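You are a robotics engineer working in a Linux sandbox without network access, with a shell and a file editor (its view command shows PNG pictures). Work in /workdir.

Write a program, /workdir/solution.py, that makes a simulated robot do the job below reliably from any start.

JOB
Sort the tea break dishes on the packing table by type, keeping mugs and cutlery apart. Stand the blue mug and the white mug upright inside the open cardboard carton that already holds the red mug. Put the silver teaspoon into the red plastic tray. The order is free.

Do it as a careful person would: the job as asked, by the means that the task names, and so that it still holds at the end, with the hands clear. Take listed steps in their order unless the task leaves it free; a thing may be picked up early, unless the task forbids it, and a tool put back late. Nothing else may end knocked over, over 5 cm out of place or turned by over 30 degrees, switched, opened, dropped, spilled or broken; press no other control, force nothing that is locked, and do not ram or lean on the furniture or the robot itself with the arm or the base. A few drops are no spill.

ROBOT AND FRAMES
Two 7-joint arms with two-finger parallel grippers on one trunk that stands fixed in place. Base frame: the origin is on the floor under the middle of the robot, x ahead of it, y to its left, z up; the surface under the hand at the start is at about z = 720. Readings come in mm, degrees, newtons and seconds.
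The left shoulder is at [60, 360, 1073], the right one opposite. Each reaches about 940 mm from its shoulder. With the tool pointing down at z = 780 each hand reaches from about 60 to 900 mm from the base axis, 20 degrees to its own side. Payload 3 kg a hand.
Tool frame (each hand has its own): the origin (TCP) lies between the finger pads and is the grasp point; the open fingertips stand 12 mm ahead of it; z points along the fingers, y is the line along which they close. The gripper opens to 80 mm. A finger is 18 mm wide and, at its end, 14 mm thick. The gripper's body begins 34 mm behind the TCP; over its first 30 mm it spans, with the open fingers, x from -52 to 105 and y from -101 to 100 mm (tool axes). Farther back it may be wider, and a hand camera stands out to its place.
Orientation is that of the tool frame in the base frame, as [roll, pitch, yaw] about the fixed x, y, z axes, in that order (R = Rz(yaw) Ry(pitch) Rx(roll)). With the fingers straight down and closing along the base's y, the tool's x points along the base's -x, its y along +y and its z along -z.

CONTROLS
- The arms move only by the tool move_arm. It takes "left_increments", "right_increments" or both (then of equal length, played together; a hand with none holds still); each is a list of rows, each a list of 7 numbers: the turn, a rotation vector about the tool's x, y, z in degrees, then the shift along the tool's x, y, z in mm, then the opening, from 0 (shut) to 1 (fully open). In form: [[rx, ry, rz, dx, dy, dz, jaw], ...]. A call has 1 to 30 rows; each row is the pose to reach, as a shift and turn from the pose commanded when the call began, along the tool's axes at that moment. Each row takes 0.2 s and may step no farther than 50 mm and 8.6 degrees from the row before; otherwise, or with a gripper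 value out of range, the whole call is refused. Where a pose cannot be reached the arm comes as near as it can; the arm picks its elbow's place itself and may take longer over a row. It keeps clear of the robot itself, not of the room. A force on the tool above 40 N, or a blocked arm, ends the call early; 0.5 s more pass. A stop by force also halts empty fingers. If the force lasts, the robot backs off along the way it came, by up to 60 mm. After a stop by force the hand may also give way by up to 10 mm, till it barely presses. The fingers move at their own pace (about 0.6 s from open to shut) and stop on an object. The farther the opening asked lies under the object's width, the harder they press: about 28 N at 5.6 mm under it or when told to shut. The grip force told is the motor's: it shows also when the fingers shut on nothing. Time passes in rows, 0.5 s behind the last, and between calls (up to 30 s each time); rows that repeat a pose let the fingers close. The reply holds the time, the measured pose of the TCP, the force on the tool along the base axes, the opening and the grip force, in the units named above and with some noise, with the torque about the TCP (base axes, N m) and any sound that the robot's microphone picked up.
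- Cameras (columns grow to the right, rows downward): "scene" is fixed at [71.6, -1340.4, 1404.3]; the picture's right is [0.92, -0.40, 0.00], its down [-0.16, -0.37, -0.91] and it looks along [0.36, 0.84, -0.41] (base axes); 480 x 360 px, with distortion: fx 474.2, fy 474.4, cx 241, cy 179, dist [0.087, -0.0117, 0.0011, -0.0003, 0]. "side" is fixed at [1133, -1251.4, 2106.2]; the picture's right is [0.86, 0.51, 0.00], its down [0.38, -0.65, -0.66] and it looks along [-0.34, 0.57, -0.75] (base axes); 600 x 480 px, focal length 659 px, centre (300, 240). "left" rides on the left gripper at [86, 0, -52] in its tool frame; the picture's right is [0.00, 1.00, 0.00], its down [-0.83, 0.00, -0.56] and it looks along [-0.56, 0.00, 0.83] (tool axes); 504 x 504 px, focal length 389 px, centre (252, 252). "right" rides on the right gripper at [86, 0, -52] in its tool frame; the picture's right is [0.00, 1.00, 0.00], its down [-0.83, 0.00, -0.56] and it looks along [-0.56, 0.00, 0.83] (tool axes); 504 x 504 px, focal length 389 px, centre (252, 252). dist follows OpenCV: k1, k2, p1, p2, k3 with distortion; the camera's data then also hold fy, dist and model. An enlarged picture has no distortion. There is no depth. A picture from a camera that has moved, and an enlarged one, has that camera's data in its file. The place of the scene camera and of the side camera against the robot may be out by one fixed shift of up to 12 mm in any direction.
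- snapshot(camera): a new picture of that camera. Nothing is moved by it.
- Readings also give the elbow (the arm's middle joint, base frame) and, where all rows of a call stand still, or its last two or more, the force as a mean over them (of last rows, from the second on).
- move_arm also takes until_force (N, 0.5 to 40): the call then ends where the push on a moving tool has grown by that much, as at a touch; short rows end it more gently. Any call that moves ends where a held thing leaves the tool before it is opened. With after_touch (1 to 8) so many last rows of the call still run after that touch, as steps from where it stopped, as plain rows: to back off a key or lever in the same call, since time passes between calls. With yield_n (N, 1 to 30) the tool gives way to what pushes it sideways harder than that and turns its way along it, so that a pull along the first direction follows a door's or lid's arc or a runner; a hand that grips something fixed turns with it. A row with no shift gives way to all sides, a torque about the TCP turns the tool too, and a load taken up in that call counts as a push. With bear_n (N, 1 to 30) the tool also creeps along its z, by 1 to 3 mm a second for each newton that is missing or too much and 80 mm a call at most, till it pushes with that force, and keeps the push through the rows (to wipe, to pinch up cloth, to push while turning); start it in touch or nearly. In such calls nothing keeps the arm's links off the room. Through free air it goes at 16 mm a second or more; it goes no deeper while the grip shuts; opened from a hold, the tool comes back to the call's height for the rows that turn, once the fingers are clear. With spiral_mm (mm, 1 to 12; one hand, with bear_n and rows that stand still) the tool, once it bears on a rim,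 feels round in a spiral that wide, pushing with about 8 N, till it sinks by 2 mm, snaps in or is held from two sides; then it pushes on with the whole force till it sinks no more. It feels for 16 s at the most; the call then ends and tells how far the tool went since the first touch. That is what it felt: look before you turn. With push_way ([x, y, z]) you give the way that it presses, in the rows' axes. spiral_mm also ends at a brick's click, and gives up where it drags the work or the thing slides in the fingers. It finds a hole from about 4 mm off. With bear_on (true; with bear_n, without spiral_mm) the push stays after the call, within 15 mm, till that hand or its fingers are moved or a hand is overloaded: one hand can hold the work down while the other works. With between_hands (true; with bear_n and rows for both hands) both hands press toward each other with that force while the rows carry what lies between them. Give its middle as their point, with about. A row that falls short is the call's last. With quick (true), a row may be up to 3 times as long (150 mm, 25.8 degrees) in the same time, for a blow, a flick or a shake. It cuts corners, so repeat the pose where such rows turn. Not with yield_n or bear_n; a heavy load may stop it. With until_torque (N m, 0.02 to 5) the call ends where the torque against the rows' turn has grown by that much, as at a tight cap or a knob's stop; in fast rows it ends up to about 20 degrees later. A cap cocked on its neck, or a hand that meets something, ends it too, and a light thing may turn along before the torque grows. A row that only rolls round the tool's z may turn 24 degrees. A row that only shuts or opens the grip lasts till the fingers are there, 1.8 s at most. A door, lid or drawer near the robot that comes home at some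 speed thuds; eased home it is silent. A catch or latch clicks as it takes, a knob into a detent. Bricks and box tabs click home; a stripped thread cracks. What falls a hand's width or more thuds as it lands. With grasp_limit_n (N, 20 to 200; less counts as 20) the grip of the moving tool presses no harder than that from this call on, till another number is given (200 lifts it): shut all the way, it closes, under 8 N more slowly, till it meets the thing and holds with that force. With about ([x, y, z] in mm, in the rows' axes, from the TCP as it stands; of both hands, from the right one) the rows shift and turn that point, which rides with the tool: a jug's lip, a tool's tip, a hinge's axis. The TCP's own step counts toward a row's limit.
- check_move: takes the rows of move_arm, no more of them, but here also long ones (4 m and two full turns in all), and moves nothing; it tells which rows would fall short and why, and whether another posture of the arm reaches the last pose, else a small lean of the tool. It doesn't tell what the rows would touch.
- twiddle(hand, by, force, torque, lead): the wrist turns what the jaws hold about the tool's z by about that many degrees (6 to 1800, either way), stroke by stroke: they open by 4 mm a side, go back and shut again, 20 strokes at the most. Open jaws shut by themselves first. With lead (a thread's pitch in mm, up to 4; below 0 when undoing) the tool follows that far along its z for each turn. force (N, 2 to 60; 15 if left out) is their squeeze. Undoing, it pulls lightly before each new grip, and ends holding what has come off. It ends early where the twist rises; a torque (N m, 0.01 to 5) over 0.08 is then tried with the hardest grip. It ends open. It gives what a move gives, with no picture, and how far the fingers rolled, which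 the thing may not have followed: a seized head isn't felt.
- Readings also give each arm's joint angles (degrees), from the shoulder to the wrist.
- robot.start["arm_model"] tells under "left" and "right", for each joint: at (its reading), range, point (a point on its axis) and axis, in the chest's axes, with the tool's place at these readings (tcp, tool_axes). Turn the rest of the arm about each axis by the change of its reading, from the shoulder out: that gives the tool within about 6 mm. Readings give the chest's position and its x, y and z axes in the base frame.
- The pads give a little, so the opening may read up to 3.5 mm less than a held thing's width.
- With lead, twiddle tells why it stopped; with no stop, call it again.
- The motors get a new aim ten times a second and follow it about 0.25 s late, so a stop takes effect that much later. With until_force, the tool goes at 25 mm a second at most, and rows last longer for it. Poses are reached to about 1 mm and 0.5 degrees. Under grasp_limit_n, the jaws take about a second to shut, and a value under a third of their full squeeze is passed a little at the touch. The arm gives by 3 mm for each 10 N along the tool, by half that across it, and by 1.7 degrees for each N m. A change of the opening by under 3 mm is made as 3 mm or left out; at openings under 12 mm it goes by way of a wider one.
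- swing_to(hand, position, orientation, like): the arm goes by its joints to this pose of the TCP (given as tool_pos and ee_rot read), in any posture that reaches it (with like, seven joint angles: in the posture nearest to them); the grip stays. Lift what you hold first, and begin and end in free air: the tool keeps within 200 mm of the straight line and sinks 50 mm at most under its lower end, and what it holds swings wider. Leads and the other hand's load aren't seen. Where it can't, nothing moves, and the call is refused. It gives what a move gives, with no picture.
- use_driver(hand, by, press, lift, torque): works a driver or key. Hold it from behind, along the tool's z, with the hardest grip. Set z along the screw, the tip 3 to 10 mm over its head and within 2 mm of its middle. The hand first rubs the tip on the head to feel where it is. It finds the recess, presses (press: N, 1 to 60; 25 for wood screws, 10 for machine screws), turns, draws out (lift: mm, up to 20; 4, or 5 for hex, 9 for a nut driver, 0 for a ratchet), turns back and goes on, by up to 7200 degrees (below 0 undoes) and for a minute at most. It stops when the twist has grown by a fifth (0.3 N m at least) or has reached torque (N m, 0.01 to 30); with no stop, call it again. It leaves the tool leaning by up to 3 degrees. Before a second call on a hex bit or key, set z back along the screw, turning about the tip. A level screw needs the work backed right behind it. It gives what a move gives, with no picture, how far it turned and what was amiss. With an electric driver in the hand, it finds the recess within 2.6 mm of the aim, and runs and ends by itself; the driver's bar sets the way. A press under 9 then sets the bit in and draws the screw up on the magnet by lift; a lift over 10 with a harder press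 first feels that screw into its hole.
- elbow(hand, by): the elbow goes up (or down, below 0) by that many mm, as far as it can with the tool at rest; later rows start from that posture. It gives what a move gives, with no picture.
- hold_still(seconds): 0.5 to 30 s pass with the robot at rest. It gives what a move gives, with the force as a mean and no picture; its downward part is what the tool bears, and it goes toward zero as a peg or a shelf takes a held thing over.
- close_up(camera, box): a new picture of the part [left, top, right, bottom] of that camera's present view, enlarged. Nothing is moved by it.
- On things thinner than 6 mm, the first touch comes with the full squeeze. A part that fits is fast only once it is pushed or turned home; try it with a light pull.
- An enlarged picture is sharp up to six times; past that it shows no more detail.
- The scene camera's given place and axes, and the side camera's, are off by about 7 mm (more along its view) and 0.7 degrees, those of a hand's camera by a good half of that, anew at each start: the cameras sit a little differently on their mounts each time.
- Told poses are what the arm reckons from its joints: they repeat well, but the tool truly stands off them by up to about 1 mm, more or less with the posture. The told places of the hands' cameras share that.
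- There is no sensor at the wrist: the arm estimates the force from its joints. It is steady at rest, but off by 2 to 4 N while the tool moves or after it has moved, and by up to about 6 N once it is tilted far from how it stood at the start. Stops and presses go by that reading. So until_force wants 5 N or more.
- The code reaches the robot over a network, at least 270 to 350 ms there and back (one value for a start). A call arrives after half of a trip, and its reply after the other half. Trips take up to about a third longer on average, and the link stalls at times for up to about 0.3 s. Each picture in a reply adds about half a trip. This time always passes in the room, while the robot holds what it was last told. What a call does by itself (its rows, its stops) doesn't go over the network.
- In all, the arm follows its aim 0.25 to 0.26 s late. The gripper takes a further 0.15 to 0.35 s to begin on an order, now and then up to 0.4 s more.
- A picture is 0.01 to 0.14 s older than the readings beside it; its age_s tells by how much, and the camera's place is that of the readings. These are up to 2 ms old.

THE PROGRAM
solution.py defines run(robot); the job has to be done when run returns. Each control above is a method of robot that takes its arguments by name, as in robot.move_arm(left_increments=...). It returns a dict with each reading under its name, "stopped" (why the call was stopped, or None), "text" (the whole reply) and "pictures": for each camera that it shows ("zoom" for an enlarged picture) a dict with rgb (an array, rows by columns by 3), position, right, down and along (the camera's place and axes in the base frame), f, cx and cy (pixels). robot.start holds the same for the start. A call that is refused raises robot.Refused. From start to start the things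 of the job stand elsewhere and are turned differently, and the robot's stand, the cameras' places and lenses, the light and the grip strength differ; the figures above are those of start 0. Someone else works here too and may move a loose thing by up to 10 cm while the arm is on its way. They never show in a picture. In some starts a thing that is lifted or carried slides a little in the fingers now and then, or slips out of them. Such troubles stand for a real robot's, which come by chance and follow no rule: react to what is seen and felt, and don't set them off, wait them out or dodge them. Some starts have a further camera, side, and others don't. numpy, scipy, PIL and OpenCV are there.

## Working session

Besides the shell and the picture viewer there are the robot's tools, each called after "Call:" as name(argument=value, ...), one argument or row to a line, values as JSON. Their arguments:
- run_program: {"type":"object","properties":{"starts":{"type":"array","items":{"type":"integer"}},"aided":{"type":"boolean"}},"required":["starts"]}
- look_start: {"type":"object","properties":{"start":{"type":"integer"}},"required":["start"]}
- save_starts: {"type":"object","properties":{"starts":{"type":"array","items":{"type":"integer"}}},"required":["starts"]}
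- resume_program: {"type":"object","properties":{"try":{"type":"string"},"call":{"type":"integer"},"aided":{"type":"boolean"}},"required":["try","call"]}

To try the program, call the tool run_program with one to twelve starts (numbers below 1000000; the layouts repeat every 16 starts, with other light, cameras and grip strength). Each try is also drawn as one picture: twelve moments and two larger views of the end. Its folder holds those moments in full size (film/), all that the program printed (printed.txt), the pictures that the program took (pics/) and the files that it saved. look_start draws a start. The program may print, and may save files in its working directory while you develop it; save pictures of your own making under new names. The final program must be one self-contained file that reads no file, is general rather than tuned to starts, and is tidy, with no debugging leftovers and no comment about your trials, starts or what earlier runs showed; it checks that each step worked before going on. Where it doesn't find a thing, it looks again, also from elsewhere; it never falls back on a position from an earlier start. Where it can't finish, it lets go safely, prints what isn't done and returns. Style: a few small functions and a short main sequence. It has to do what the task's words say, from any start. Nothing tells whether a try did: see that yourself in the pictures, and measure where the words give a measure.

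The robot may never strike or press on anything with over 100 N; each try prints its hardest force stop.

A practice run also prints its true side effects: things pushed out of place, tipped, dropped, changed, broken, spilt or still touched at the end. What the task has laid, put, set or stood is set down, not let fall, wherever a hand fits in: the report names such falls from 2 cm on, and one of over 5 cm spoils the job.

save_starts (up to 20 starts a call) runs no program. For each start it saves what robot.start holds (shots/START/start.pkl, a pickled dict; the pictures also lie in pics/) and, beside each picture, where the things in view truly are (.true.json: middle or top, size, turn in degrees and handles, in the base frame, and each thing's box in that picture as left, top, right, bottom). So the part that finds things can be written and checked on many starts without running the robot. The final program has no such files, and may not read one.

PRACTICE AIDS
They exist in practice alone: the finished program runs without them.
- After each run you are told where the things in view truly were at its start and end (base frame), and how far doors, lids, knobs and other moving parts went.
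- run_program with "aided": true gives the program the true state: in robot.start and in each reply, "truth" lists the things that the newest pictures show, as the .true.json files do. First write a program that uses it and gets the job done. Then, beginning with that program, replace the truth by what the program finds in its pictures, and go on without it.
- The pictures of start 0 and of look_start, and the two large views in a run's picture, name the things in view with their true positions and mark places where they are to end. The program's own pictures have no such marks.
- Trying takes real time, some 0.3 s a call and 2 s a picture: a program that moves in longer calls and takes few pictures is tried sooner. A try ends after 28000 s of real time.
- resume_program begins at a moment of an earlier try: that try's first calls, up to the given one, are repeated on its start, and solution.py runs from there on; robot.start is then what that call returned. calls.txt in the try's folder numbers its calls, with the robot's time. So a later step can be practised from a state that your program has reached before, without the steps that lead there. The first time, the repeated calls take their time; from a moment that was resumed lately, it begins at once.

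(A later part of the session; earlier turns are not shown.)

```bash
cd /workdir && cat build.sh && wc -l src/*.py && cat src/head.py src/vision.py
```

```text
#!/bin/sh
cd /workdir; cat src/head.py src/vision.py src/plan.py src/main.py > solution.py
[ "$1" = final ] || cat src/debug.py >> solution.py
python -m py_compile solution.py && wc -l solution.py
   43 src/debug.py
   37 src/head.py
  205 src/main.py
  281 src/plan.py
  303 src/vision.py
  869 total
"""Stand the blue and the white mug in the carton that holds the red mug; lay the teaspoon in the red tray.

Lengths are in mm and angles in radians, in the robot's base frame. Poses are 4 x 4 matrices.
"""
from dataclasses import dataclass, replace
from itertools import product, takewhile

import cv2
import numpy as np
from scipy import ndimage
from scipy.spatial.transform import Rotation

TABLE = 720.0
FLOOR = TABLE + 4                       # inside a carton or the tray
MUG_RADIUS, MUG_HEIGHT = 39.0, 95.0
TRAY_SIZE = (206.0, 246.0, 70.0)
CARTON_SIZE = (410.0, 300.0, 160.0)     # a first guess: each carton is measured
WORK_AREA = ((150, 900), (-850, 800))
TABLE_EDGE = 220.0                      # nearer than this there is only the robot's stand
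HANDS = ("left", "right")
GOALS = {"blue": "carton", "white": "carton", "spoon": "tray"}


def frame(position=(0, 0, 0), yaw=0.0, pitch=0.0, roll=0.0):
    pose = np.eye(4)
    pose[:3, :3] = Rotation.from_euler("ZYX", [yaw, pitch, roll]).as_matrix()
    pose[:3, 3] = position
    return pose


def transform(pose, points):
    return np.asarray(points, float) @ pose[:3, :3].T + pose[:3, 3]


def heading(angle):
    return np.stack([np.cos(angle), np.sin(angle), np.zeros_like(angle)], -1)


# ---------------------------------------------------------------- seeing

COLOURS = {"brown": (32, 12, 0.33), "red": (0, 18, 0.45), "blue": (224, 25, 0.25)}  # hue, range, saturation
CIRCLE = heading(np.radians(np.arange(0, 360, 15)))
PAD_TIPS = np.array([0.0, 32.7, 102.2])  # the middle between the open fingertips, in the camera's axes


@dataclass
class Thing:
    """Something that lies at a place, with its handle or its long side towards yaw."""
    name: str
    place: np.ndarray
    yaw: float
    size: tuple = ()
    flaps: tuple = ()

    @property
    def pose(self):
        return frame(self.place, self.yaw)

    def contains(self, points):
        local = transform(np.linalg.inv(self.pose), points)
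        return np.all(np.abs(local[..., :2]) < np.array(self.size[:2]) / 2, -1)


def calibrate(pictures):
    """A hand camera's colour cast and mounting error, from pictures with its fingers open."""
    colours = np.concatenate([p["rgb"][::4, ::4].reshape(-1, 3) for p in pictures]) + 1.0
    grey = colours[(colours.min(1) > 0.7 * colours.max(1)) & (colours.max(1) < 250)]
    white = np.median(grey[grey.sum(1) > np.median(grey.sum(1))], 0)
    brightest = ndimage.gaussian_filter(np.max([p["rgb"].max(2) for p in pictures], 0).astype(float), 0.8)
    inner, tip = [], []
    for corner in (brightest[300:, :180], brightest[300:, :-181:-1]):
        dark = corner < 0.6 * np.percentile(corner, 5) + 0.4 * np.median(corner[:25])
        labels, _ = ndimage.label(ndimage.binary_opening(dark, np.ones((5, 5))))
        pad = labels == 1 + np.argmax(np.bincount(labels.ravel(), minlength=2)[1:])
        inner.append(len(pad.T) - np.argmax(pad.any(0)[::-1]))
        tip.append(300 + np.median(np.argmax(pad, 0)[max(inner[-1] - 32, 0):inner[-1] - 14]))
    first, (left, right) = pictures[0], (inner[0], brightest.shape[1] - inner[1])
    tips = np.array([(left + right) / 2 - first["cx"], np.mean(tip) - first["cy"], first["f"]]) * 80 / (right - left)
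    error = PAD_TIPS - tips
    return white, error if np.linalg.norm(error) < 15 else np.zeros(3)


class View:
    """A hand camera's picture with its colours and its place set right."""

    def __init__(self, picture, white, mount_error, opening=80):
        self.axes = np.array([picture["right"], picture["down"], picture["along"]])
        self.position = picture["position"] + mount_error @ self.axes
        self.f, self.centre = picture["f"], np.array([picture["cx"], picture["cy"]]) - 0.5
        self.rgb = (picture["rgb"] / white).astype(np.float32)
        self.valid = np.ones(self.rgb.shape[:2], np.float32)
        self.valid[335:] = np.abs(np.arange(self.valid.shape[1]) - self.centre[0]) < 1.4 * opening  # between the fingers
        hue, saturation, _ = cv2.split(cv2.cvtColor(cv2.GaussianBlur(self.rgb, (0, 0), 0.7), cv2.COLOR_RGB2HSV))
        self.masks = {name: ((np.abs((hue - middle + 180) % 360 - 180) < spread) & (saturation > least)).astype(np.float32)
                      for name, (middle, spread, least) in COLOURS.items()}

    def pixels(self, points):
        local = (points - self.position) @ self.axes.T
        return self.centre + self.f * local[..., :2] / np.maximum(local[..., 2:], 1)

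    def sample(self, image, points):
        """The image's values at a 2-d array of points in the room, zero outside the picture."""
        return cv2.remap(image, self.pixels(points).astype(np.float32), None, cv2.INTER_LINEAR)

    def sees(self, points):
        return self.sample(self.valid, points) > 0.99

    def outline(self, faces):
        """The pixels that these convex sets of points cover."""
        canvas = np.zeros_like(self.valid)
        for face in faces:
            corners = np.round(self.pixels(face).clip(-5000, 5000) * 16).astype(np.int32)
            cv2.fillConvexPoly(canvas, cv2.convexHull(corners), 1, shift=4)
        return canvas


def grid(area, z, step):
    x, y = np.meshgrid(np.arange(*area[0], step), np.arange(*area[1], step), indexing="ij")
    return np.dstack([x, y, np.full(x.shape, z)]).astype(float)


def around(place, reach):
    return [(c - reach, c + reach + 0.1) for c in place[:2]]


def peak(scores):
    return np.unravel_index(np.argmax(scores), scores.shape)


def colour_map(views, colour, points):
    """From 1 where every view shows the colour to -1 where none does; 0 where none sees the point."""
    seen = np.array([view.sees(points) for view in views])
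    votes = np.array([2 * view.sample(view.masks[colour], points) - 1 for view in views])
    return ((votes * seen).sum(0) / np.maximum(seen.sum(0), 1)).astype(np.float32)


def box_corners(size):
    return np.array(list(product((-0.5, 0.5), (-0.5, 0.5), (0, 1)))) * size


def flap_frames(carton):
    """For each flap its hinge (x runs along the flap, y along the hinge) and the hinge's length."""
    length, width, height = carton.size
    for side, slope in enumerate(carton.flaps):
        out, hinge = (width, length) if side % 2 else (length, width)
        yield carton.pose @ frame(yaw=side * np.pi / 2) @ frame((out / 2, 0, height), pitch=-slope), hinge


def faces(thing):
    """A mug, a tray or a carton as convex sets of points."""
    if thing.name == "carton":
        sheet = np.array(list(product((0, 0.5), (-0.5, 0.5), (0,))))
        return [transform(thing.pose, box_corners(thing.size))] + [
            transform(pose, sheet * (min(thing.size[:2]), hinge - 12, 0)) for pose, hinge in flap_frames(thing)]
    if thing.name == "tray":
        lip = box_corners(np.subtract(thing.size, (30, 30, 0)))[1::2, None] + 15 * CIRCLE
        return [transform(thing.pose, np.concatenate([*lip, *lip * (0.95, 0.95, 0)]))]
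    body = np.concatenate([MUG_RADIUS * CIRCLE + (0, 0, z) for z in (0, MUG_HEIGHT)])
    return [transform(thing.pose, body), transform(thing.pose, box_corners((40, 14, 66)) + (58, 0, 22))]


def fit_outline(build, values, steps, views, colour, shrink):
    """Adjust the values till the outline of build(values) matches the colour in all views."""
    def small(image):
        return cv2.resize(image, None, fx=1 / shrink, fy=1 / shrink, interpolation=cv2.INTER_AREA)

    def misfit(trial, blur):
        shape = faces(build(trial))
        return np.concatenate([cv2.GaussianBlur((small(view.outline(shape)) - mask) * valid, (0, 0), blur).ravel()
                               for view, (mask, valid) in zip(views, targets)])

    targets = [(small(view.masks[colour]), small(view.valid)) for view in views]
    for blur in (3, 3, 3, 3, 2, 2, 2, 2, 1, 1, 1, 1):
        step = np.array(steps) * blur
        slopes = np.array([misfit(values + d, blur) - misfit(values - d, blur) for d in np.diag(step)]) / 2
        change = np.linalg.solve(slopes @ slopes.T + np.eye(len(step)), slopes @ misfit(values, blur))
        values = values - step * change.clip(-3, 3)
    return build(values)


def best_match(evidence, points, thing):
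    """Where and how turned the thing's plan covers most evidence: x, y, yaw and the share covered."""
    step, best = points[1, 0, 0] - points[0, 0, 0], (-np.inf,)
    for yaw in np.radians(np.arange(0, 180, 6)):
        plan = np.zeros((81, 81), np.float32)
        for face in faces(replace(thing, place=np.zeros(3), yaw=yaw)):
            cv2.fillConvexPoly(plan, cv2.convexHull(np.round(face[:, 1::-1] / step + 40).astype(np.int32)), 1)
        score = cv2.filter2D(evidence, -1, plan / plan.sum(), borderType=cv2.BORDER_CONSTANT)
        best = max(best, (score.max(), *points[peak(score)][:2], yaw))
    return np.array(best[1:]), best[0]


def find_cartons(views):
    def build(v):
        return Thing("carton", np.array([*v[:2], TABLE]), v[2], tuple(v[3:6]), tuple(v[6:]))

    points = grid(((100, 1500), (-1100, 1100)), TABLE + 190, 12)
    evidence, cartons = colour_map(views, "brown", points), []
    shape = np.r_[CARTON_SIZE, [0.6] * 4]
    while len(cartons) < 3:
        start, share = best_match(evidence, points, build(np.r_[0, 0, 0, shape]))
        if share < 0.12:
            break
        steps = [4, 4, 0.015, 6, 6, 6] + [0.06] * 4
        cartons.append(fit_outline(build, np.r_[start, shape], steps, views, "brown", 3))
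        evidence[np.linalg.norm(points[..., :2] - start[:2], axis=2) < 400] = -1
    return cartons


def find_tray(views, area=WORK_AREA):
    def build(v):
        return Thing("tray", np.array([*v[:2], TABLE]), v[2], TRAY_SIZE)

    points = grid(area, TABLE + TRAY_SIZE[2], 6)
    start, share = best_match(colour_map(views, "red", points), points, build(np.zeros(3)))
    return fit_outline(build, start, [3, 3, 0.02], views, "red", 2) if share > 0.4 else None


def rim_scores(view, points):
    """For each point, how clearly it is the middle of a mug's bright rim (0 to 1)."""
    step = points[1, 0, 0] - points[0, 0, 0]
    light = np.log(view.sample(view.rgb, points).mean(2) + 0.05)
    slopes = np.array([ndimage.gaussian_filter(light, 1.2 / step, order=o) / step for o in ((1, 0), (0, 1))])
    slopes *= ndimage.binary_erosion(view.sees(points), iterations=3) / (np.hypot(*slopes) + 0.01)
    offsets = np.mgrid[-30:31, -30:31] * step
    radius = np.hypot(*offsets) + 1e-6
    ring = np.exp(-(radius - MUG_RADIUS + 5) ** 2 / 2) - np.exp(-(radius - MUG_RADIUS) ** 2 / 2)
    kernels = offsets / radius * ring / np.abs(ring).sum()
    return sum(cv2.filter2D(s, -1, k, borderType=cv2.BORDER_CONSTANT) for s, k in zip(slopes, kernels))


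def wall_share(view, place, colour):
    """How much of the mug's wall that faces the camera has this colour."""
    wall = place + MUG_RADIUS * CIRCLE[:, None] + np.outer(np.arange(25, 85, 10), (0, 0, 1))
    facing = (CIRCLE @ (view.position - place) - MUG_RADIUS).clip(0)[:, None] * view.sees(wall)
    return (view.sample(view.masks[colour], wall) * facing).sum() / (facing.sum() + 1)


def handle_scores(view, place, colour):
    """For every third degree, how an arch there stands out from what lies beside it, and how much of it shows the colour."""
    angles, arch = np.radians(np.arange(0, 360, 3)), np.radians(np.arange(20, 80, 5))
    points = place + heading(angles)[:, None] * (39 + 33 * np.cos(arch))[:, None] + np.outer(57 + 30 * np.sin(arch), (0, 0, 1))
    aside = 10 * heading(angles + np.pi / 2)[:, None]
    image = 7 * np.log(view.rgb.mean(2) + 0.05) if colour == "white" else view.masks[colour]
    on, left, right = (view.sample(image, points + k * aside) for k in (0, 1, -1))
    ridge = (on - np.maximum(left, right)).clip(-0.3, 1) * view.sees(points)
    beside_body = view.sample(view.valid * (1 - view.outline(faces(Thing(colour, place, 0))[:1])), points)
    tint = (on - 0.5) * beside_body * (colour != "white")
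    return ndimage.gaussian_filter1d(np.mean([ridge, tint], 2), 1, mode="wrap")


def describe_mug(sightings):
    """The mug that these pairs of a view and a place show."""
    handles = {c: np.mean([handle_scores(*s, c) for s in sightings], 0) for c in ("blue", "red", "white")}
    evidence = {c: handles[c][0].max() + np.mean([wall_share(*s, c) for s in sightings]) for c in ("blue", "red")}
    colour = max(evidence, key=evidence.get) if max(evidence.values()) > 0.25 else "white"
    return Thing(colour, np.mean([place for _, place in sightings], 0), np.radians(3.0 * handles[colour].sum(0).argmax()))


def find_mugs(views):
    """The upright mugs, by colour."""
    points = grid(WORK_AREA, TABLE + MUG_HEIGHT, 1.5)
    scores, mugs = np.array([rim_scores(view, points) for view in views]), {}
    while scores.max() > 0.33:
        distance = np.linalg.norm(points - points[peak(scores)[1:]], axis=2)
        mug = describe_mug([(view, points[peak(score)] - (0, 0, MUG_HEIGHT))
                            for view, score in zip(views, scores * (distance < 15)) if score.max() > 0.3])
        mugs.setdefault(mug.name, mug)
        scores[:, distance < 60] = 0
    return mugs


def find_rim(view, mug):
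    """The mug as a close view shows it, within a hand's width of where it was; None if it is not there."""
    planes = [grid(around(mug.place, 110), mug.place[2] + MUG_HEIGHT + lift, 1.5) for lift in (-4, 0, 4)]
    scores = np.array([rim_scores(view, points) for points in planes])
    return replace(mug, place=planes[1][peak(scores)[1:]] - (0, 0, MUG_HEIGHT)) if scores.max() > 0.19 else None


def detail_map(view, points):
    """How much fine detail the view shows at each point, from 0 to 1."""
    step, image = np.linalg.norm(points[1, 0] - points[0, 0]), view.sample(view.rgb, points)
    smooth = cv2.GaussianBlur(image, (0, 0), 3.5 / step)
    detail = np.abs(cv2.GaussianBlur(image, (0, 0), 1 / step) - smooth).max(2) / (smooth.max(2) + 0.05)
    detail = cv2.GaussianBlur(detail, (0, 0), 1.5 / step)
    return detail / (detail + 0.03)


def glint_map(views, points, things):
    """Fine detail on the table and all but red in the tray, and whether any view has a free sight of the point."""
    def uncovered(view, things):
        return view.sample(view.valid * (1 - view.outline([f for thing in things for f in faces(thing)])), points) > 0.99

    total, count, trays = 0, 0, [thing for thing in things if thing.name == "tray"]
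    for view in views:
        table = uncovered(view, things)
        tray = uncovered(view, [thing for thing in things if thing.name != "tray"]) & ~table
        tray &= np.any([thing.contains(points) for thing in trays], 0)
        table, tray = ndimage.binary_erosion(table, iterations=2), ndimage.binary_erosion(tray, iterations=2)
        total += table * detail_map(view, points) + tray * (1 - view.sample(view.masks["red"], points))
        count += table | tray
    return (total / np.maximum(count, 1)).astype(np.float32), count > 0


def spoon_parts(yaw, step):
    """Masks of the parts of a teaspoon, and of the patches of bare ground round it."""
    x, y = np.mgrid[-int(100 / step):int(100 / step) + 1, -int(100 / step):int(100 / step) + 1] * step
    along, across = -x * np.cos(yaw) - y * np.sin(yaw), y * np.cos(yaw) - x * np.sin(yaw)
    bowl, shaft = np.hypot((along - 47) / 23, across / 14) < 1, (along > -70) & (along < 20)
    by_bowl = (np.abs(np.hypot((along - 47) / 38, across / 29) - 1) < 0.1) & (along > 25)
    by_shaft, on_shaft = shaft & (np.abs(np.abs(across) - 16) < 3), shaft & (np.abs(across) < 5)
    spoon = [bowl & (across > 4), bowl & (across < -4), on_shaft & (along > -25), on_shaft & (along < -25)]
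    ground = [by_bowl & (across > 12), by_bowl & (across < -12), by_bowl & (np.abs(across) < 12),
              by_shaft & (across > 0), by_shaft & (across < 0), np.hypot(along + 89, across) < 8]
    return spoon, ground


def find_spoon(views, things, step=3.0):
    """The teaspoon, its yaw pointing to the handle's end: a glinting bowl and a thin bar on plain ground."""
    points, best = grid(WORK_AREA, TABLE + 8, step), (-np.inf,)
    glint, seen = glint_map(views, points, things)
    clutter = ndimage.gaussian_filter(glint, 50 / step) / (ndimage.gaussian_filter(1.0 * seen, 50 / step) + 0.01)
    doubt = (clutter - 0.3).clip(0) * 1.5 + (points[..., 0] < TABLE_EDGE)
    glint[~seen] = 0.3
    for yaw in np.radians(range(0, 360, 6)):
        spoon, ground = (np.array([cv2.filter2D(glint, -1, part / np.float32(part.sum())) for part in parts])
                         for parts in spoon_parts(yaw, step))
        score = (spoon.min(0) + spoon.mean(0) - ground.max(0) - ground.mean(0)) / 2 - doubt
        best = max(best, (score.max(), *points[peak(score)][:2], yaw))
    find_spoon.last = best[0]
    return Thing("spoon", np.array([*best[1:3], TABLE]), best[3]) if best[0] > 0.28 else None


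def find_handle(view, spoon):
    """The spoon with its handle where a close view shows it; None if it is not there."""
    points = transform(spoon.pose, grid(((-20, 66), (-45, 46)), 7, 1))
    stretches = [part.mean(0) for part in np.split((detail_map(view, points) * ndimage.binary_erosion(view.sees(points), iterations=7))[10:-10], 3)]
    bars = ndimage.uniform_filter1d(stretches, 9)
    scores = (bars[:, 25:-25] - np.maximum(bars[:, 10:-40], bars[:, 40:-10])).min(0)
    return replace(spoon, place=transform(spoon.pose, (0, scores.argmax() - 20, 0))) if scores.max() > 0.15 else None
```

```bash
cd /workdir && cat src/plan.py
```

```text
# ---------------------------------------------------------------- planning
# A tool pose is x, y, z, yaw, pitch, roll; with the three angles at zero the fingers point down and close along y.

SAFE_HEIGHT = TABLE + 420   # what hangs from a tool at this height passes over the flaps
NEAR = 60.0                 # the last stretch of a descent
OPENING = 40.0
ANY_TILT = np.radians(range(-60, 61, 10))
SLIGHT_TILT = ANY_TILT[5:8]  # these let the fingers deep enough into a mug to carry it high
SIDESTEPS = np.r_[[[0, 0, 0]], 40 * CIRCLE[::4], 85 * CIRCLE[2::4]]  # ways out from under a flap
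FOREARM = [(-10, 0, 55), (40, 0, 55), (82, 0, 52), (90, -55, 38), (85, -105, 36), (65, -150, 44),
           (30, -190, 54), (0, -235, 60), (0, -290, 62), (0, -345, 64)]  # aside, along, radius: from the wrist
FINGERS = [(0, side * (OPENING / 2 + y), z, r) for side in (1, -1) for y, z, r in ((7, 2, 10), (12, -12, 11), (15, -26, 12))]
GRIPPER = ([(0, y, z, r) for z, r in ((-54, 20), (-80, 23)) for y in np.linspace(-82, 82, 9)]    # body
           + [(0, 0, z, 50) for z in (-130, -170, -210, -250)]                                    # wrist
           + [(18, -66, -130, 25), (-18, -66, -130, 25), (0, 92, -105, 14), (0, 65, -112, 12)]    # its bump and cable
           + [(90, 0, -60, 24), (55, 0, -82, 12), (-38, 0, -57, 19), (-38, 0, -78, 19)])          # camera and box


def tool_axes(poses):
    return Rotation.from_euler("ZYX", poses[..., 3:]).as_matrix() * (-1, 1, -1)


def wrap(angle):
    return (angle + np.pi) % (2 * np.pi) - np.pi


class Arm:
    """The kinematics and the bulk of an arm, for many postures at once."""

    def __init__(self, start, hand):
        model, chest = start["arm_model"][hand], np.array(start["chest position"])
        self.hand, self.sign = hand, 1 if hand == "right" else -1
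        self.rest, self.limits = np.radians(model["at"]), np.radians(model["range"]).T
        self.limits[0, 3] = np.radians(25)  # the elbow stays short of straight
        self.points, self.axes = np.array(model["point"]) + chest, np.array(model["axis"])
        self.tool = np.array(model["tcp"]) + chest, np.array(model["tool_axes"]).T
        self.gripper = np.array(GRIPPER + FINGERS) * (1, self.sign, 1, 1)

    def forward(self, joints):
        """The tool's position and axes, and a point and an axis for each joint."""
        turn, shift, points, axes = np.eye(3)[None], np.zeros((len(joints), 3)), [], []
        for angle, point, axis in zip((joints - self.rest).T, self.points, self.axes):
            points.append(turn @ point + shift)
            turn = turn @ Rotation.from_rotvec(np.outer(angle, axis)).as_matrix()
            shift = points[-1] - turn @ point
            axes.append(turn @ axis)
        return turn @ self.tool[0] + shift, turn @ self.tool[1], np.stack(points, 1), np.stack(axes, 1)

    def track(self, joints, poses, rounds=2):
        """Move to the poses by the least joint motion, as the robot does."""
        for _ in range(rounds):
            position, turn, points, axes = self.forward(joints)
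            slopes = np.dstack([np.cross(axes, position[:, None] - points) / 1000, axes])
            error = np.c_[(poses[:, :3] - position) / 1000, Rotation.from_matrix(tool_axes(poses) @ turn.mT).as_rotvec()]
            change = (slopes @ np.linalg.solve(slopes.mT @ slopes + 1e-4 * np.eye(6), error[..., None]))[..., 0]
            joints = joints + change / np.maximum(1, np.abs(change).max(1, keepdims=True) / 0.4)
        return joints

    def posture(self, poses):
        """Joint angles for the poses, with the elbow up."""
        bearing = np.arctan2(*(poses[:, :2] - self.points[0, :2]).T[::-1])
        joints = np.tile(np.radians([0.0, 20, 20, 110, 0, 60, 0]), (len(poses), 1))
        joints[:, 0] = self.sign * bearing - 0.9 * joints[:, 2]
        joints[:, 6] = wrap(self.sign * (bearing - poses[:, 3]) + np.pi / 4) - np.pi / 4
        return self.track(joints, poses, 12)

    def balls(self, joints, load):
        """Balls (x, y, z, radius) that fill the arm, its gripper and the load, which is in the tool's frame."""
        position, turn, points, axes = self.forward(joints)
        links = [(points[:, 4] + self.sign * (aside * axes[:, 5] + along * axes[:, 4]), r) for aside, along, r in FOREARM]
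        links += [(points[:, 3] + aside * axes[:, 3], 65) for aside in (-55, 0, 55)]
        links += [((points[:, 4] + position - 207 * turn[:, :, 2]) / 2, 52)]
        held = np.concatenate([np.broadcast_to(b, (len(joints), *np.shape(b)[-2:])) for b in (self.gripper, load)], 1)
        held[..., :3] = position[:, None] + held[..., :3] @ turn.mT
        return np.concatenate([np.stack([np.c_[c, np.full(len(c), r)] for c, r in links], 1), held], 1)


def blocks_of(thing):
    """The thing as blocks: the pose of the middle, the half sizes and a radius added round the sides."""
    if thing.name == "spoon":
        return [(thing.pose @ frame((0, 0, 6)), (58, 0, 6), 14)]
    if not thing.size:
        return [(thing.pose @ frame((0, 0, MUG_HEIGHT / 2)), (0, 0, MUG_HEIGHT / 2), MUG_RADIUS),
                (thing.pose @ frame((55, 0, 55)), (16, 0, 34), 6)]
    length, width, height = thing.size
    blocks = []
    for side in range(4):
        out, wall = (width, length) if side % 2 else (length, width)
        pose = thing.pose @ frame(yaw=side * np.pi / 2) @ frame((out / 2 - 3, 0, height / 2))
        blocks.append((pose, (3, wall / 2, height / 2), 0))
    flap = min(length, width) / 4
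    return blocks + [(pose @ frame((flap, 0, 0)), (flap, hinge / 2, 3), 0) for pose, hinge in flap_frames(thing)]


def balls_of(thing):
    """Balls that fill a mug or the spoon."""
    if thing.name == "spoon":
        balls = np.array([(x, 0, 7, 14 if x < -30 else 6) for x in (-57, -40, -20, 0, 20, 35, 50, 65)], float)
    else:
        balls = np.array([(*26 * c[:2], z, 13) for c in CIRCLE[::3] for z in (10, 80)]
                         + [(0, 0, 48, MUG_RADIUS), (66, 0, 40, 11), (66, 0, 70, 11)])
    return np.c_[transform(thing.pose, balls[:, :3]), balls[:, 3]]


class Room:
    """What an arm has to keep clear of."""

    def __init__(self, things):
        robot = [(frame((60, y, 950)), (0, 0, 220), 110) for y in (-360, 360)] + [(frame((0, 0, 700)), (200, 520, 40), 0)]
        poses, halves, radii = zip(*robot, *[block for thing in things for block in blocks_of(thing)])
        self.inverse = np.linalg.inv(poses).astype(np.float32)
        self.halves, self.radii = np.float32(halves), np.float32(radii)

    def gaps(self, balls):
        """For each set of balls, its least distance from each block."""
        balls = np.float32(balls)
        x, y, z = (np.abs(balls[..., :3] @ self.inverse[:, i, :3].T + self.inverse[:, i, 3]) - self.halves[:, i]
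                   for i in range(3))
        side = np.sqrt(x.clip(0) ** 2 + y.clip(0) ** 2) - self.radii
        return (np.sqrt(side.clip(0) ** 2 + z.clip(0) ** 2) - balls[..., 3:]).min(-2)


def between(start, end, length, angle):
    """Poses after start up to end, no farther apart than that length and angle."""
    change = np.atleast_2d(end - start)
    count = max(np.linalg.norm(change[:, :3], axis=1).max() / length, np.abs(change[:, 3:]).sum(1).max() / angle)
    return [start + (end - start) * share for share in np.linspace(0, 1, int(count) + 2)[1:]]


def rehearse(arm, joints, paths, load, room):
    """What following each path of poses costs in tight gaps and strained joints; infinite if it cannot be done."""
    poses = [paths[:, 0]] + [p for i in range(1, paths.shape[1]) for p in between(paths[:, i - 1], paths[:, i], 25, 0.2)]
    gaps, slack = np.inf, np.inf
    for pose in poses:
        joints = arm.track(joints, pose)
        balls = arm.balls(joints, load)
        body = balls[:, :-len(FINGERS) - load.shape[1]]
        to_table = body[..., 2] - body[..., 3] - FLOOR
        to_other_arm = np.linalg.norm(body[..., :2] - (80, arm.sign * 380), axis=2) - body[..., 3] - 120
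        gaps = np.minimum(gaps, np.c_[room.gaps(balls), to_table.min(1), to_other_arm.min(1)])
        reached = np.linalg.norm(arm.forward(joints)[0] - pose[:, :3], axis=1) < 2
        margin = np.degrees(np.minimum(joints - arm.limits[0], arm.limits[1] - joints)) - 8
        slack = np.minimum(slack, np.where(reached, margin.min(1), -1))
    cost = 100 * np.exp(-gaps.clip(0) / 8).sum(1) + 20 * np.exp(-slack.clip(0) / 8)
    return np.where((gaps.min(1) > 4) & (slack > 0), cost, np.inf)


def cheapest(costs, count):
    order = np.argsort(costs)[:count]
    return order[np.isfinite(costs[order])]


def descents(poses, ups, hover):
    """For each pose the paths that come down to it by a high, a hovering and a near pose, and what they cost."""
    paths = np.tile(poses[:, None, None, None], (1, 2, len(SIDESTEPS), 4, 1))
    paths[..., :3] += np.reshape(ups, (-1, 1, 1, 1, 3)) * np.array([[hover], [hover], [NEAR], [0]])
    paths[..., :2, :3] += SIDESTEPS[:, None]
    paths[..., 0, 2] = SAFE_HEIGHT
    paths[:, 1, :, 0, 4:] = 0
    costs = np.linalg.norm(SIDESTEPS, axis=1) / 5 + 15 * np.abs(paths[..., 0, 4] - paths[..., 1, 4])
    return paths.reshape(-1, 4, 6), costs.reshape(len(poses), -1)


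def grasps(thing, tilts):
    """Tool poses that pinch a mug's wall or the spoon's handle at these tilts, and how little each is liked."""
    poses, costs = [], []
    if thing.name == "spoon":
        for along, turn, pitch, askew in product((0, 15, 30, 45), (0, np.pi), tilts, (0, -0.35, 0.35, -0.7, 0.7)):
            poses.append([*transform(thing.pose, (along, 0, 13 + 5 * abs(pitch))), thing.yaw + turn + askew, pitch, 0])
            costs.append(40 * abs(pitch) + 150 * abs(askew) + (along - 20) ** 2 / 25)
    else:
        for angle, turn, pitch in product(np.radians(range(60, 301, 15)), (-np.pi / 2, np.pi / 2), tilts):
            point = (MUG_RADIUS - 2) * heading(angle) + (0, 0, MUG_HEIGHT - 29 + 27 * abs(pitch))
            poses.append([*transform(thing.pose, point), thing.yaw + angle + turn, pitch, 0])
            costs.append(60 * abs(pitch) + 3 * abs(np.sin(angle)))
    return np.array(poses), np.array(costs)


def pinched(thing, grasp):
    """The thing once the fingers have shut on it, which turns the spoon into line with them."""
    if thing.name != "spoon":
        return thing
    turn = wrap(2 * (grasp[3] - thing.yaw)) / 2
    return replace(thing, place=transform(frame(grasp[:3], turn), thing.place - grasp[:3]), yaw=thing.yaw + turn)


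def in_tool(balls, poses):
    """The balls as they lie in the frame of each tool pose."""
    return np.dstack([(balls[:, :3] - poses[:, None, :3]) @ tool_axes(poses), np.tile(balls[:, 3], (len(poses), 1))])


def plan_picks(arm, thing, room, tilts, failed):
    """The two cheapest ways to pick the thing up, shunning failed grips: cost, descent, and the posture at its top."""
    poses, dislike = grasps(thing, tilts)
    for pose in failed:
        dislike += 100 * (np.linalg.norm(np.c_[poses[:, :3] - pose[:3], 100 * wrap(poses[:, 3:] - pose[3:])], axis=1) < 30)
    balls = balls_of(thing) - (0, 0, 0, 6)
    keep = cheapest(dislike + rehearse(arm, arm.posture(poses), poses[:, None], in_tool(balls, poses), room), 20)
    if not len(keep):
        return []
    paths, costs = descents(poses[keep], -tool_axes(poses[keep])[:, :, 2], 110)
    joints = arm.posture(paths[:, 0])
    costs += dislike[keep, None] + rehearse(arm, joints, paths, in_tool(balls, paths[:, -1]), room).reshape(costs.shape)
    best = [i * costs.shape[1] + costs[i].argmin() for i in cheapest(costs.min(1), 2)]
    return [(costs.flat[i], paths[i], joints[i]) for i in best]


def ways_across(pick, drops, style):
    """The poses that a load passes between the pick and each drop: over the flaps, over the tray's wall or just off the table."""
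    picks = np.broadcast_to(pick, drops.shape)
    if style == "skim":
        return np.stack([picks[:, 3], drops[:, 3]], 1) + (0, 0, 20, 0, 0, 0)
    top = 0 if style == "high" else 1
    return np.concatenate([picks[:, top:3][:, ::-1], drops[:, top:2]], 1)


def plan_carry(arm, joints, pick, thing, spots, room, style):
    """The cheapest way to one of the spots for the picked thing: cost, the poses on the way, and the descent there."""
    grasp, thing = pick[-1], pinched(thing, pick[-1])
    turns = wrap((spots[:, 3:4] + np.radians(range(0, 360, 15))).ravel() - grasp[3])
    spots, poses = np.repeat(spots, 24, 0), np.tile(grasp, (len(turns), 1))
    poses[:, :3] = spots[:, :3] + Rotation.from_euler("z", turns[:, None]).apply(grasp[:3] - thing.place)
    poses[:, 3] += turns
    load, dislike = in_tool(balls_of(thing), grasp[None]), spots[:, 4] + np.abs(turns)
    keep = cheapest(dislike + rehearse(arm, arm.posture(poses), poses[:, None], load, room), 16)
    if not len(keep):
        return np.inf, None, None
    drops, costs = descents(poses[keep], (0, 0, 1), 200 if style == "high" else 105)
    ways = ways_across(pick, drops, style)
    whole = np.concatenate([ways[:, (ways.shape[1] - 1) // 2:], drops[:, ::-1]], 1)
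    joints = np.tile(arm.track(joints[None], whole[:1, 0], 10), (len(whole), 1))
    costs += dislike[keep, None] + rehearse(arm, joints, whole, load, room).reshape(costs.shape)
    return costs.min(), ways[costs.argmin()], drops[costs.argmin()]


def spots_in(box, company):
    """Places on the floor of a carton or the tray: x, y, z, the yaw of its sides, and a cost that grows away from company."""
    x, y = (np.linspace(-1, 1, 2 * int(r / step) + 1) * r for r, step in
            [(s / 2 - 70, 30) if box.name == "carton" else (24, 24) for s in box.size[:2]])
    places = transform(box.pose, list(product(x, y, [FLOOR - TABLE])))
    return np.c_[places, np.full(len(places), box.yaw), 0.05 * np.linalg.norm(places - company.place, axis=1)]


def spots_between(thing, boxes, room):
    """Open places on the table between the thing and the boxes, to lay it down on and take it anew."""
    corners = np.concatenate([transform(box.pose, box_corners(box.size)[::2]) for box in boxes])
    places = np.concatenate([thing.place + share * (corners - thing.place) for share in (0.2, 0.35, 0.5, 0.65)])
    places = places[[not any(box.contains(place) for box in boxes) for place in places]]
    columns = np.c_[places, np.zeros(len(places))][:, None] + np.outer(range(50, 350, 50), (0, 0, 1, 0))
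    return np.c_[places, np.zeros(len(places)), 200 * np.exp(-room.gaps(columns).min(1) / 50)]


@dataclass
class Plan:
    cost: float
    hand: object
    joints: np.ndarray  # at the top of the pick
    pick: np.ndarray    # the high, the hovering, the near and the gripping pose
    way: np.ndarray     # the poses that the load is carried through
    drop: np.ndarray    # like pick, for setting it down


def plan_move(hands, world, name, failed, carried):
    """The best way to bring a thing to its place, or to open table if it cannot get there in one go."""
    thing, box, room = world[name], world[GOALS[name]], Room([other for key, other in world.items() if key != name])
    boxes = [world[key] for key in ("tray", "carton") if key in world]
    relay = (spots_between(thing, boxes, room), "skim", ANY_TILT, 70 * (1 + carried.count(name)))
    if box.contains(thing.place):
        options = [(spots_in(box, thing), "skim", ANY_TILT, 0)]
    elif name == "spoon":
        options = [(spots_in(box, box), "low", ANY_TILT, 0), relay, (spots_in(box, box), "high", ANY_TILT, 150)]
    else:
        options = [(spots_in(box, world["red"]), "high", SLIGHT_TILT, 0), relay]
    best = Plan(np.inf, *[None] * 5)
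    for (spots, style, tilts, detour), hand in product(options, hands):
        for cost, pick, joints in plan_picks(hand.arm, thing, room, tilts, failed) if detour < best.cost else []:
            if detour + cost < best.cost:
                extra, way, drop = plan_carry(hand.arm, joints, pick, thing, spots, room, style)
                best = min(best, Plan(detour + cost + extra, hand, joints, pick, way, drop), key=lambda plan: plan.cost)
    return best if best.hand else None
```

```bash
cd /workdir && cat src/main.py src/debug.py; ls tmp; ls
```

```text
# ---------------------------------------------------------------- acting

MOST_MOVES = 20
PARK = (400, 760, 1300, 0)  # x, y, z and pitch in degrees, for the left hand; the right hand's are mirrored
OUTLOOKS = ({"left": ((430, 100, 1400, 15), (520, 420, 1360, 25), (430, 330, 1400, 15)),
             "right": ((450, 120, 1350, 25), (530, 330, 1330, 30), (430, 400, 1400, 15))},
            {"left": ((380, -40, 1250, 20), (580, 250, 1280, 20), (400, 520, 1300, 0)),
             "right": ((400, 220, 1180, 25), (620, 280, 1180, 20), (420, 560, 1250, 20))})


class Hand:
    """An arm with its gripper and its camera."""

    def __init__(self, robot, name):
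        self.robot, self.name, self.arm = robot, name, Arm(robot.start, name)
        self.reply, self.opening, self.calibration = robot.start, 80, None

    def read(self, key):
        return np.array(self.reply[f"{self.name}_{key}"])

    def pose(self, yaw=0.0):
        """The measured pose, with its yaw counted in the turn nearest to the given one."""
        turn = Rotation.from_euler("xyz", self.read("ee_rot"), degrees=True) * Rotation.from_euler("y", np.pi)
        angles = turn.as_euler("ZYX")
        return np.r_[self.read("tool_pos"), yaw + wrap(angles[0] - yaw), angles[1:]]

    def play(self, poses, **options):
        """Send the poses as the rows of one call; False unless the last one was reached."""
        now, poses = self.pose(), np.array(poses)
        turns = Rotation.from_matrix(tool_axes(now).T @ tool_axes(poses)).as_rotvec(degrees=True)
        rows = np.c_[turns, (poses[:, :3] - now[:3]) @ tool_axes(now), np.full(len(poses), self.opening / 80)]
        try:
            self.reply = self.robot.move_arm(**{self.name + "_increments": rows.tolist()}, **options)
        except self.robot.Refused:
            return False
        return not self.reply["stopped"] and self.distance(poses[-1]) < 8

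    def distance(self, pose):
        return np.linalg.norm(self.read("tool_pos") - pose[:3])

    def move(self, *path, step=30, **options):
        """Go along the path by straight lines, so many mm to a row; False unless its end was reached."""
        path = [self.pose(path[0][3]), *path]
        poses = [pose for a, b in zip(path, path[1:]) for pose in between(a, b, step, 0.12)]
        return all(self.play(poses[first:first + 20], **options) for first in range(0, len(poses), 20))

    def grip(self, opening):
        self.opening = opening
        return self.play([self.pose()] * 3)

    def holds(self):
        return self.opening == 0 and self.read("grip_width") > 1.5

    def swing(self, joints, halvings=2):
        """Go by the joints to a posture above everything, in stages if need be; False if it was not reached."""
        (position,), turn, _, _ = self.arm.forward(joints[None])
        try:
            self.reply = self.robot.swing_to(
                hand=self.name, position=[*position[:2], max(position[2], SAFE_HEIGHT)], like=np.degrees(joints).tolist(),
                orientation=Rotation.from_matrix(turn[0]).as_euler("xyz", degrees=True).tolist())
        except self.robot.Refused:
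            middle = (np.radians(self.read("joint angles")) + joints) / 2
            return halvings > 0 and self.swing(middle, halvings - 1) and self.swing(joints, halvings - 1)
        return not self.reply["stopped"]

    def outlook(self, x, y, z, pitch):
        return np.array([x, -self.arm.sign * y, z, 0, np.radians(pitch), 0])

    def rise(self):
        pose = self.pose()
        pose[2] = max(pose[2], SAFE_HEIGHT)
        self.move(pose)

    def park(self):
        """Get out of the way of the other arm."""
        self.swing(self.arm.posture(self.outlook(*PARK)[None])[0])

    def picture(self):
        return self.robot.snapshot(camera=self.name)["pictures"][self.name]

    def view(self):
        return View(self.picture(), *self.calibration, self.opening)

    def look_round(self, outlooks):
        """Views from these outlooks; the first round also calibrates the camera."""
        self.opening, pictures = 80, []
        for outlook in outlooks:
            self.move(self.outlook(*outlook), step=45)
            pictures.append(self.picture())
        self.park()
        self.calibration = self.calibration or calibrate(pictures)
        return [View(picture, *self.calibration) for picture in pictures]


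def find_things(views):
    """All that the views show, by name; the carton that holds the red mug is called "carton"."""
    world = find_mugs(views)
    for number, carton in enumerate(find_cartons(views)):
        world["carton" if "red" in world and carton.contains(world["red"].place) else f"carton {number}"] = carton
    if tray := find_tray(views):
        world["tray"] = tray
    if spoon := find_spoon(views, list(world.values())):
        world["spoon"] = spoon
    for thing, box in product(world.values(), repeat=2):
        if box.size and not thing.size and box.contains(thing.place):
            thing.place[2] = FLOOR
    return world


def survey(hands):
    """Look the table over, and again from elsewhere if something is missing."""
    views = []
    for outlooks in OUTLOOKS:
        views += [view for hand in hands for view in hand.look_round(outlooks[hand.name])]
        world = find_things(views)
        if all(name in world for name in (*GOALS, *GOALS.values())):
            break
    return world


def take(plan, thing):
    """Come down on the thing, check that it is still there and grip it; False if the hand is empty."""
    hand, (high, hover, near, grasp) = plan.hand, plan.pick
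    hand.grip(OPENING)
    if not (hand.swing(plan.joints) and hand.move(high, hover, near)):
        return False
    seen = (find_handle if thing.name == "spoon" else find_rim)(hand.view(), thing)
    if not seen or np.linalg.norm(seen.place - thing.place) > 20:
        return False
    plan.pick[2:, :3] += seen.place - thing.place
    if hand.move(near):
        hand.move(grasp, step=2.5, until_force=8)
    if hand.distance(grasp) < 6:
        hand.grip(0)
    return hand.holds()


def set_down(hand, descent):
    """Lower the load till it stands; False if it is lost or met something on the way."""
    near, end = descent[2:]
    if hand.pose()[2] < near[2] or hand.move(near, step=5, until_force=8):
        hand.move(end - (0, 0, 10, 0, 0, 0), step=2.5, until_force=6)
    return hand.holds() and hand.pose()[2] < end[2] + 45


def carry(plan):
    """Take the gripped thing along its way and set it down; if that fails, put it back and return False."""
    hand = plan.hand
    passed = list(takewhile(lambda pose: hand.move(pose, step=25) and hand.holds(), plan.way))
    if len(passed) == len(plan.way) and set_down(hand, plan.drop):
        return True
    if hand.holds():
        hand.move(*passed[:0:-1], plan.way[0], step=25)
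        set_down(hand, plan.pick)
    return False


def leave(plan):
    """Open the fingers, go up by the nearer of the plan's two descents and park."""
    hand, height = plan.hand, plan.hand.pose()[2]
    descent = min(plan.pick, plan.drop, key=lambda poses: min(map(hand.distance, poses)))
    hand.grip(OPENING)
    if height < SAFE_HEIGHT - 20:
        hand.move(*[pose for pose in descent[2::-1] if pose[2] > height - 5])
    hand.park()


def undone(world):
    return [name for name, goal in GOALS.items()
            if not (name in world and goal in world and world[goal].contains(world[name].place))]


def sort_dishes(hands):
    """Move one thing at a time, looking the table over after each move; returns what was seen last."""
    failed, carried, slipped = [], [], set()
    for _ in range(MOST_MOVES):
        world = survey(hands)
        for name in [name for name in GOALS if name in undone(world) or name in slipped]:
            if name in world and GOALS[name] in world and (plan := plan_move(hands, world, name, failed, carried)):
                break
        else:
            return world
        if not take(plan, world[name]):
            failed.append(plan.pick[-1])
        elif carry(plan):
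            carried.append(name)
            slipped.discard(name)
        elif plan.hand.holds():
            failed.append(plan.pick[-1])
        else:
            slipped.add(name)
        leave(plan)
    return survey(hands)


def run(robot):
    hands = [Hand(robot, name) for name in HANDS]
    for hand in hands:
        hand.rise()
    for hand in hands[::-1]:
        hand.park()
    world = sort_dishes(hands)
    print("Not done:", undone(world))


# ---- development logging
import pickle as _pk, time as _tm
_LOG = []
_F = None
def _p(*a, **k):
    global _F
    _F = _F or open('trace.txt', 'w')
    print(*a, file=_F, flush=True)
_run = run
def _short(x):
    if isinstance(x, Thing): return f"{x.name}{np.round(x.place[:2]).astype(int).tolist()}@{np.degrees(wrap(x.yaw)):.0f}"
    if isinstance(x, dict): return ' '.join(_short(v) for v in x.values())
    if isinstance(x, Plan):
        f = lambda p: np.round(np.r_[p[:3], np.degrees(p[3:])]).astype(int).tolist()
        return f"{x.hand.name} cost {x.cost:.0f} way {len(x.way)} pick {f(x.pick[-1])} hov {f(x.pick[1])} place {f(x.drop[-1])}"
    return str(x)
def _trace(name):
    f = globals()[name]
    def g(*a, **k):
        t = _tm.time(); r = f(*a, **k); _p(f"  {name} -> {_short(r)} ({_tm.time()-t:.0f}s)", flush=True); return r
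    globals()[name] = g
for _n in ('find_things', 'plan_move', 'find_rim', 'find_handle', 'take', 'set_down', 'find_spoon'):
    if _n in globals(): _trace(_n)
class _Spy:
    def __init__(s, robot): s.r, s.start, s.Refused, s.n = robot, robot.start, robot.Refused, 0
    def __getattr__(s, name):
        def call(**k):
            s.n += 1
            try: r = getattr(s.r, name)(**k)
            except s.Refused as e:
                _p(s.n, name, 'REFUSED', e); raise
            _LOG.append((s.n, name, k, r))
            if name != 'snapshot':
                h = k.get('hand') or ('left' if 'left_increments' in k else 'right')
                _p(s.n, name[:5], h[0], r['t'], r[h+'_tool_pos'], 'w', r[h+'_grip_width'], r[h+'_gripper_force'], 'F', r[h+'_force'], (r['stopped'] or '')[:75], *[l[:150] for l in r['text'].split('\n') if 'heard' in l.lower() or 'short' in l.lower()])
            else: _p(s.n, 'snap', k['camera'])
            return r
        return call
def run(robot):
    try: _run(_Spy(robot))
    finally: _pk.dump((robot.start, _LOG), open('log.pkl', 'wb'))
a.png
cal1.py
col1.py
data.py
kin.py
lg.py
look1.py
look2.py
mc.py
mc_blue.txt
mc_drop.txt
mc_spoon.txt
mc_white.txt
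mont.py
o0.txt
o1.txt
obs.pkl
rim1.py
scene_0.png
scene_1.png
side_0.png
side_1.png
side_2.png
side_3.png
slides.py
slides2.py
sol_009.py
sol_013.py
sum.sh
t1.py
t10.py
t11.py
t12.py
t13.py
t14.py
t15.py
t16.py
t17.py
t18.py
t19.py
t2.py
t20.py
t21.py
t22.py
t23.py
t24.py
t25.py
t26.py
t3.py
t4.py
t5.py
t6.py
t7.py
t8.py
t9.py
top.py
tr.py
tx.py
z0.png
__pycache__
build.sh
pics
runs
shots
solution.py
src
start0
tmp
```

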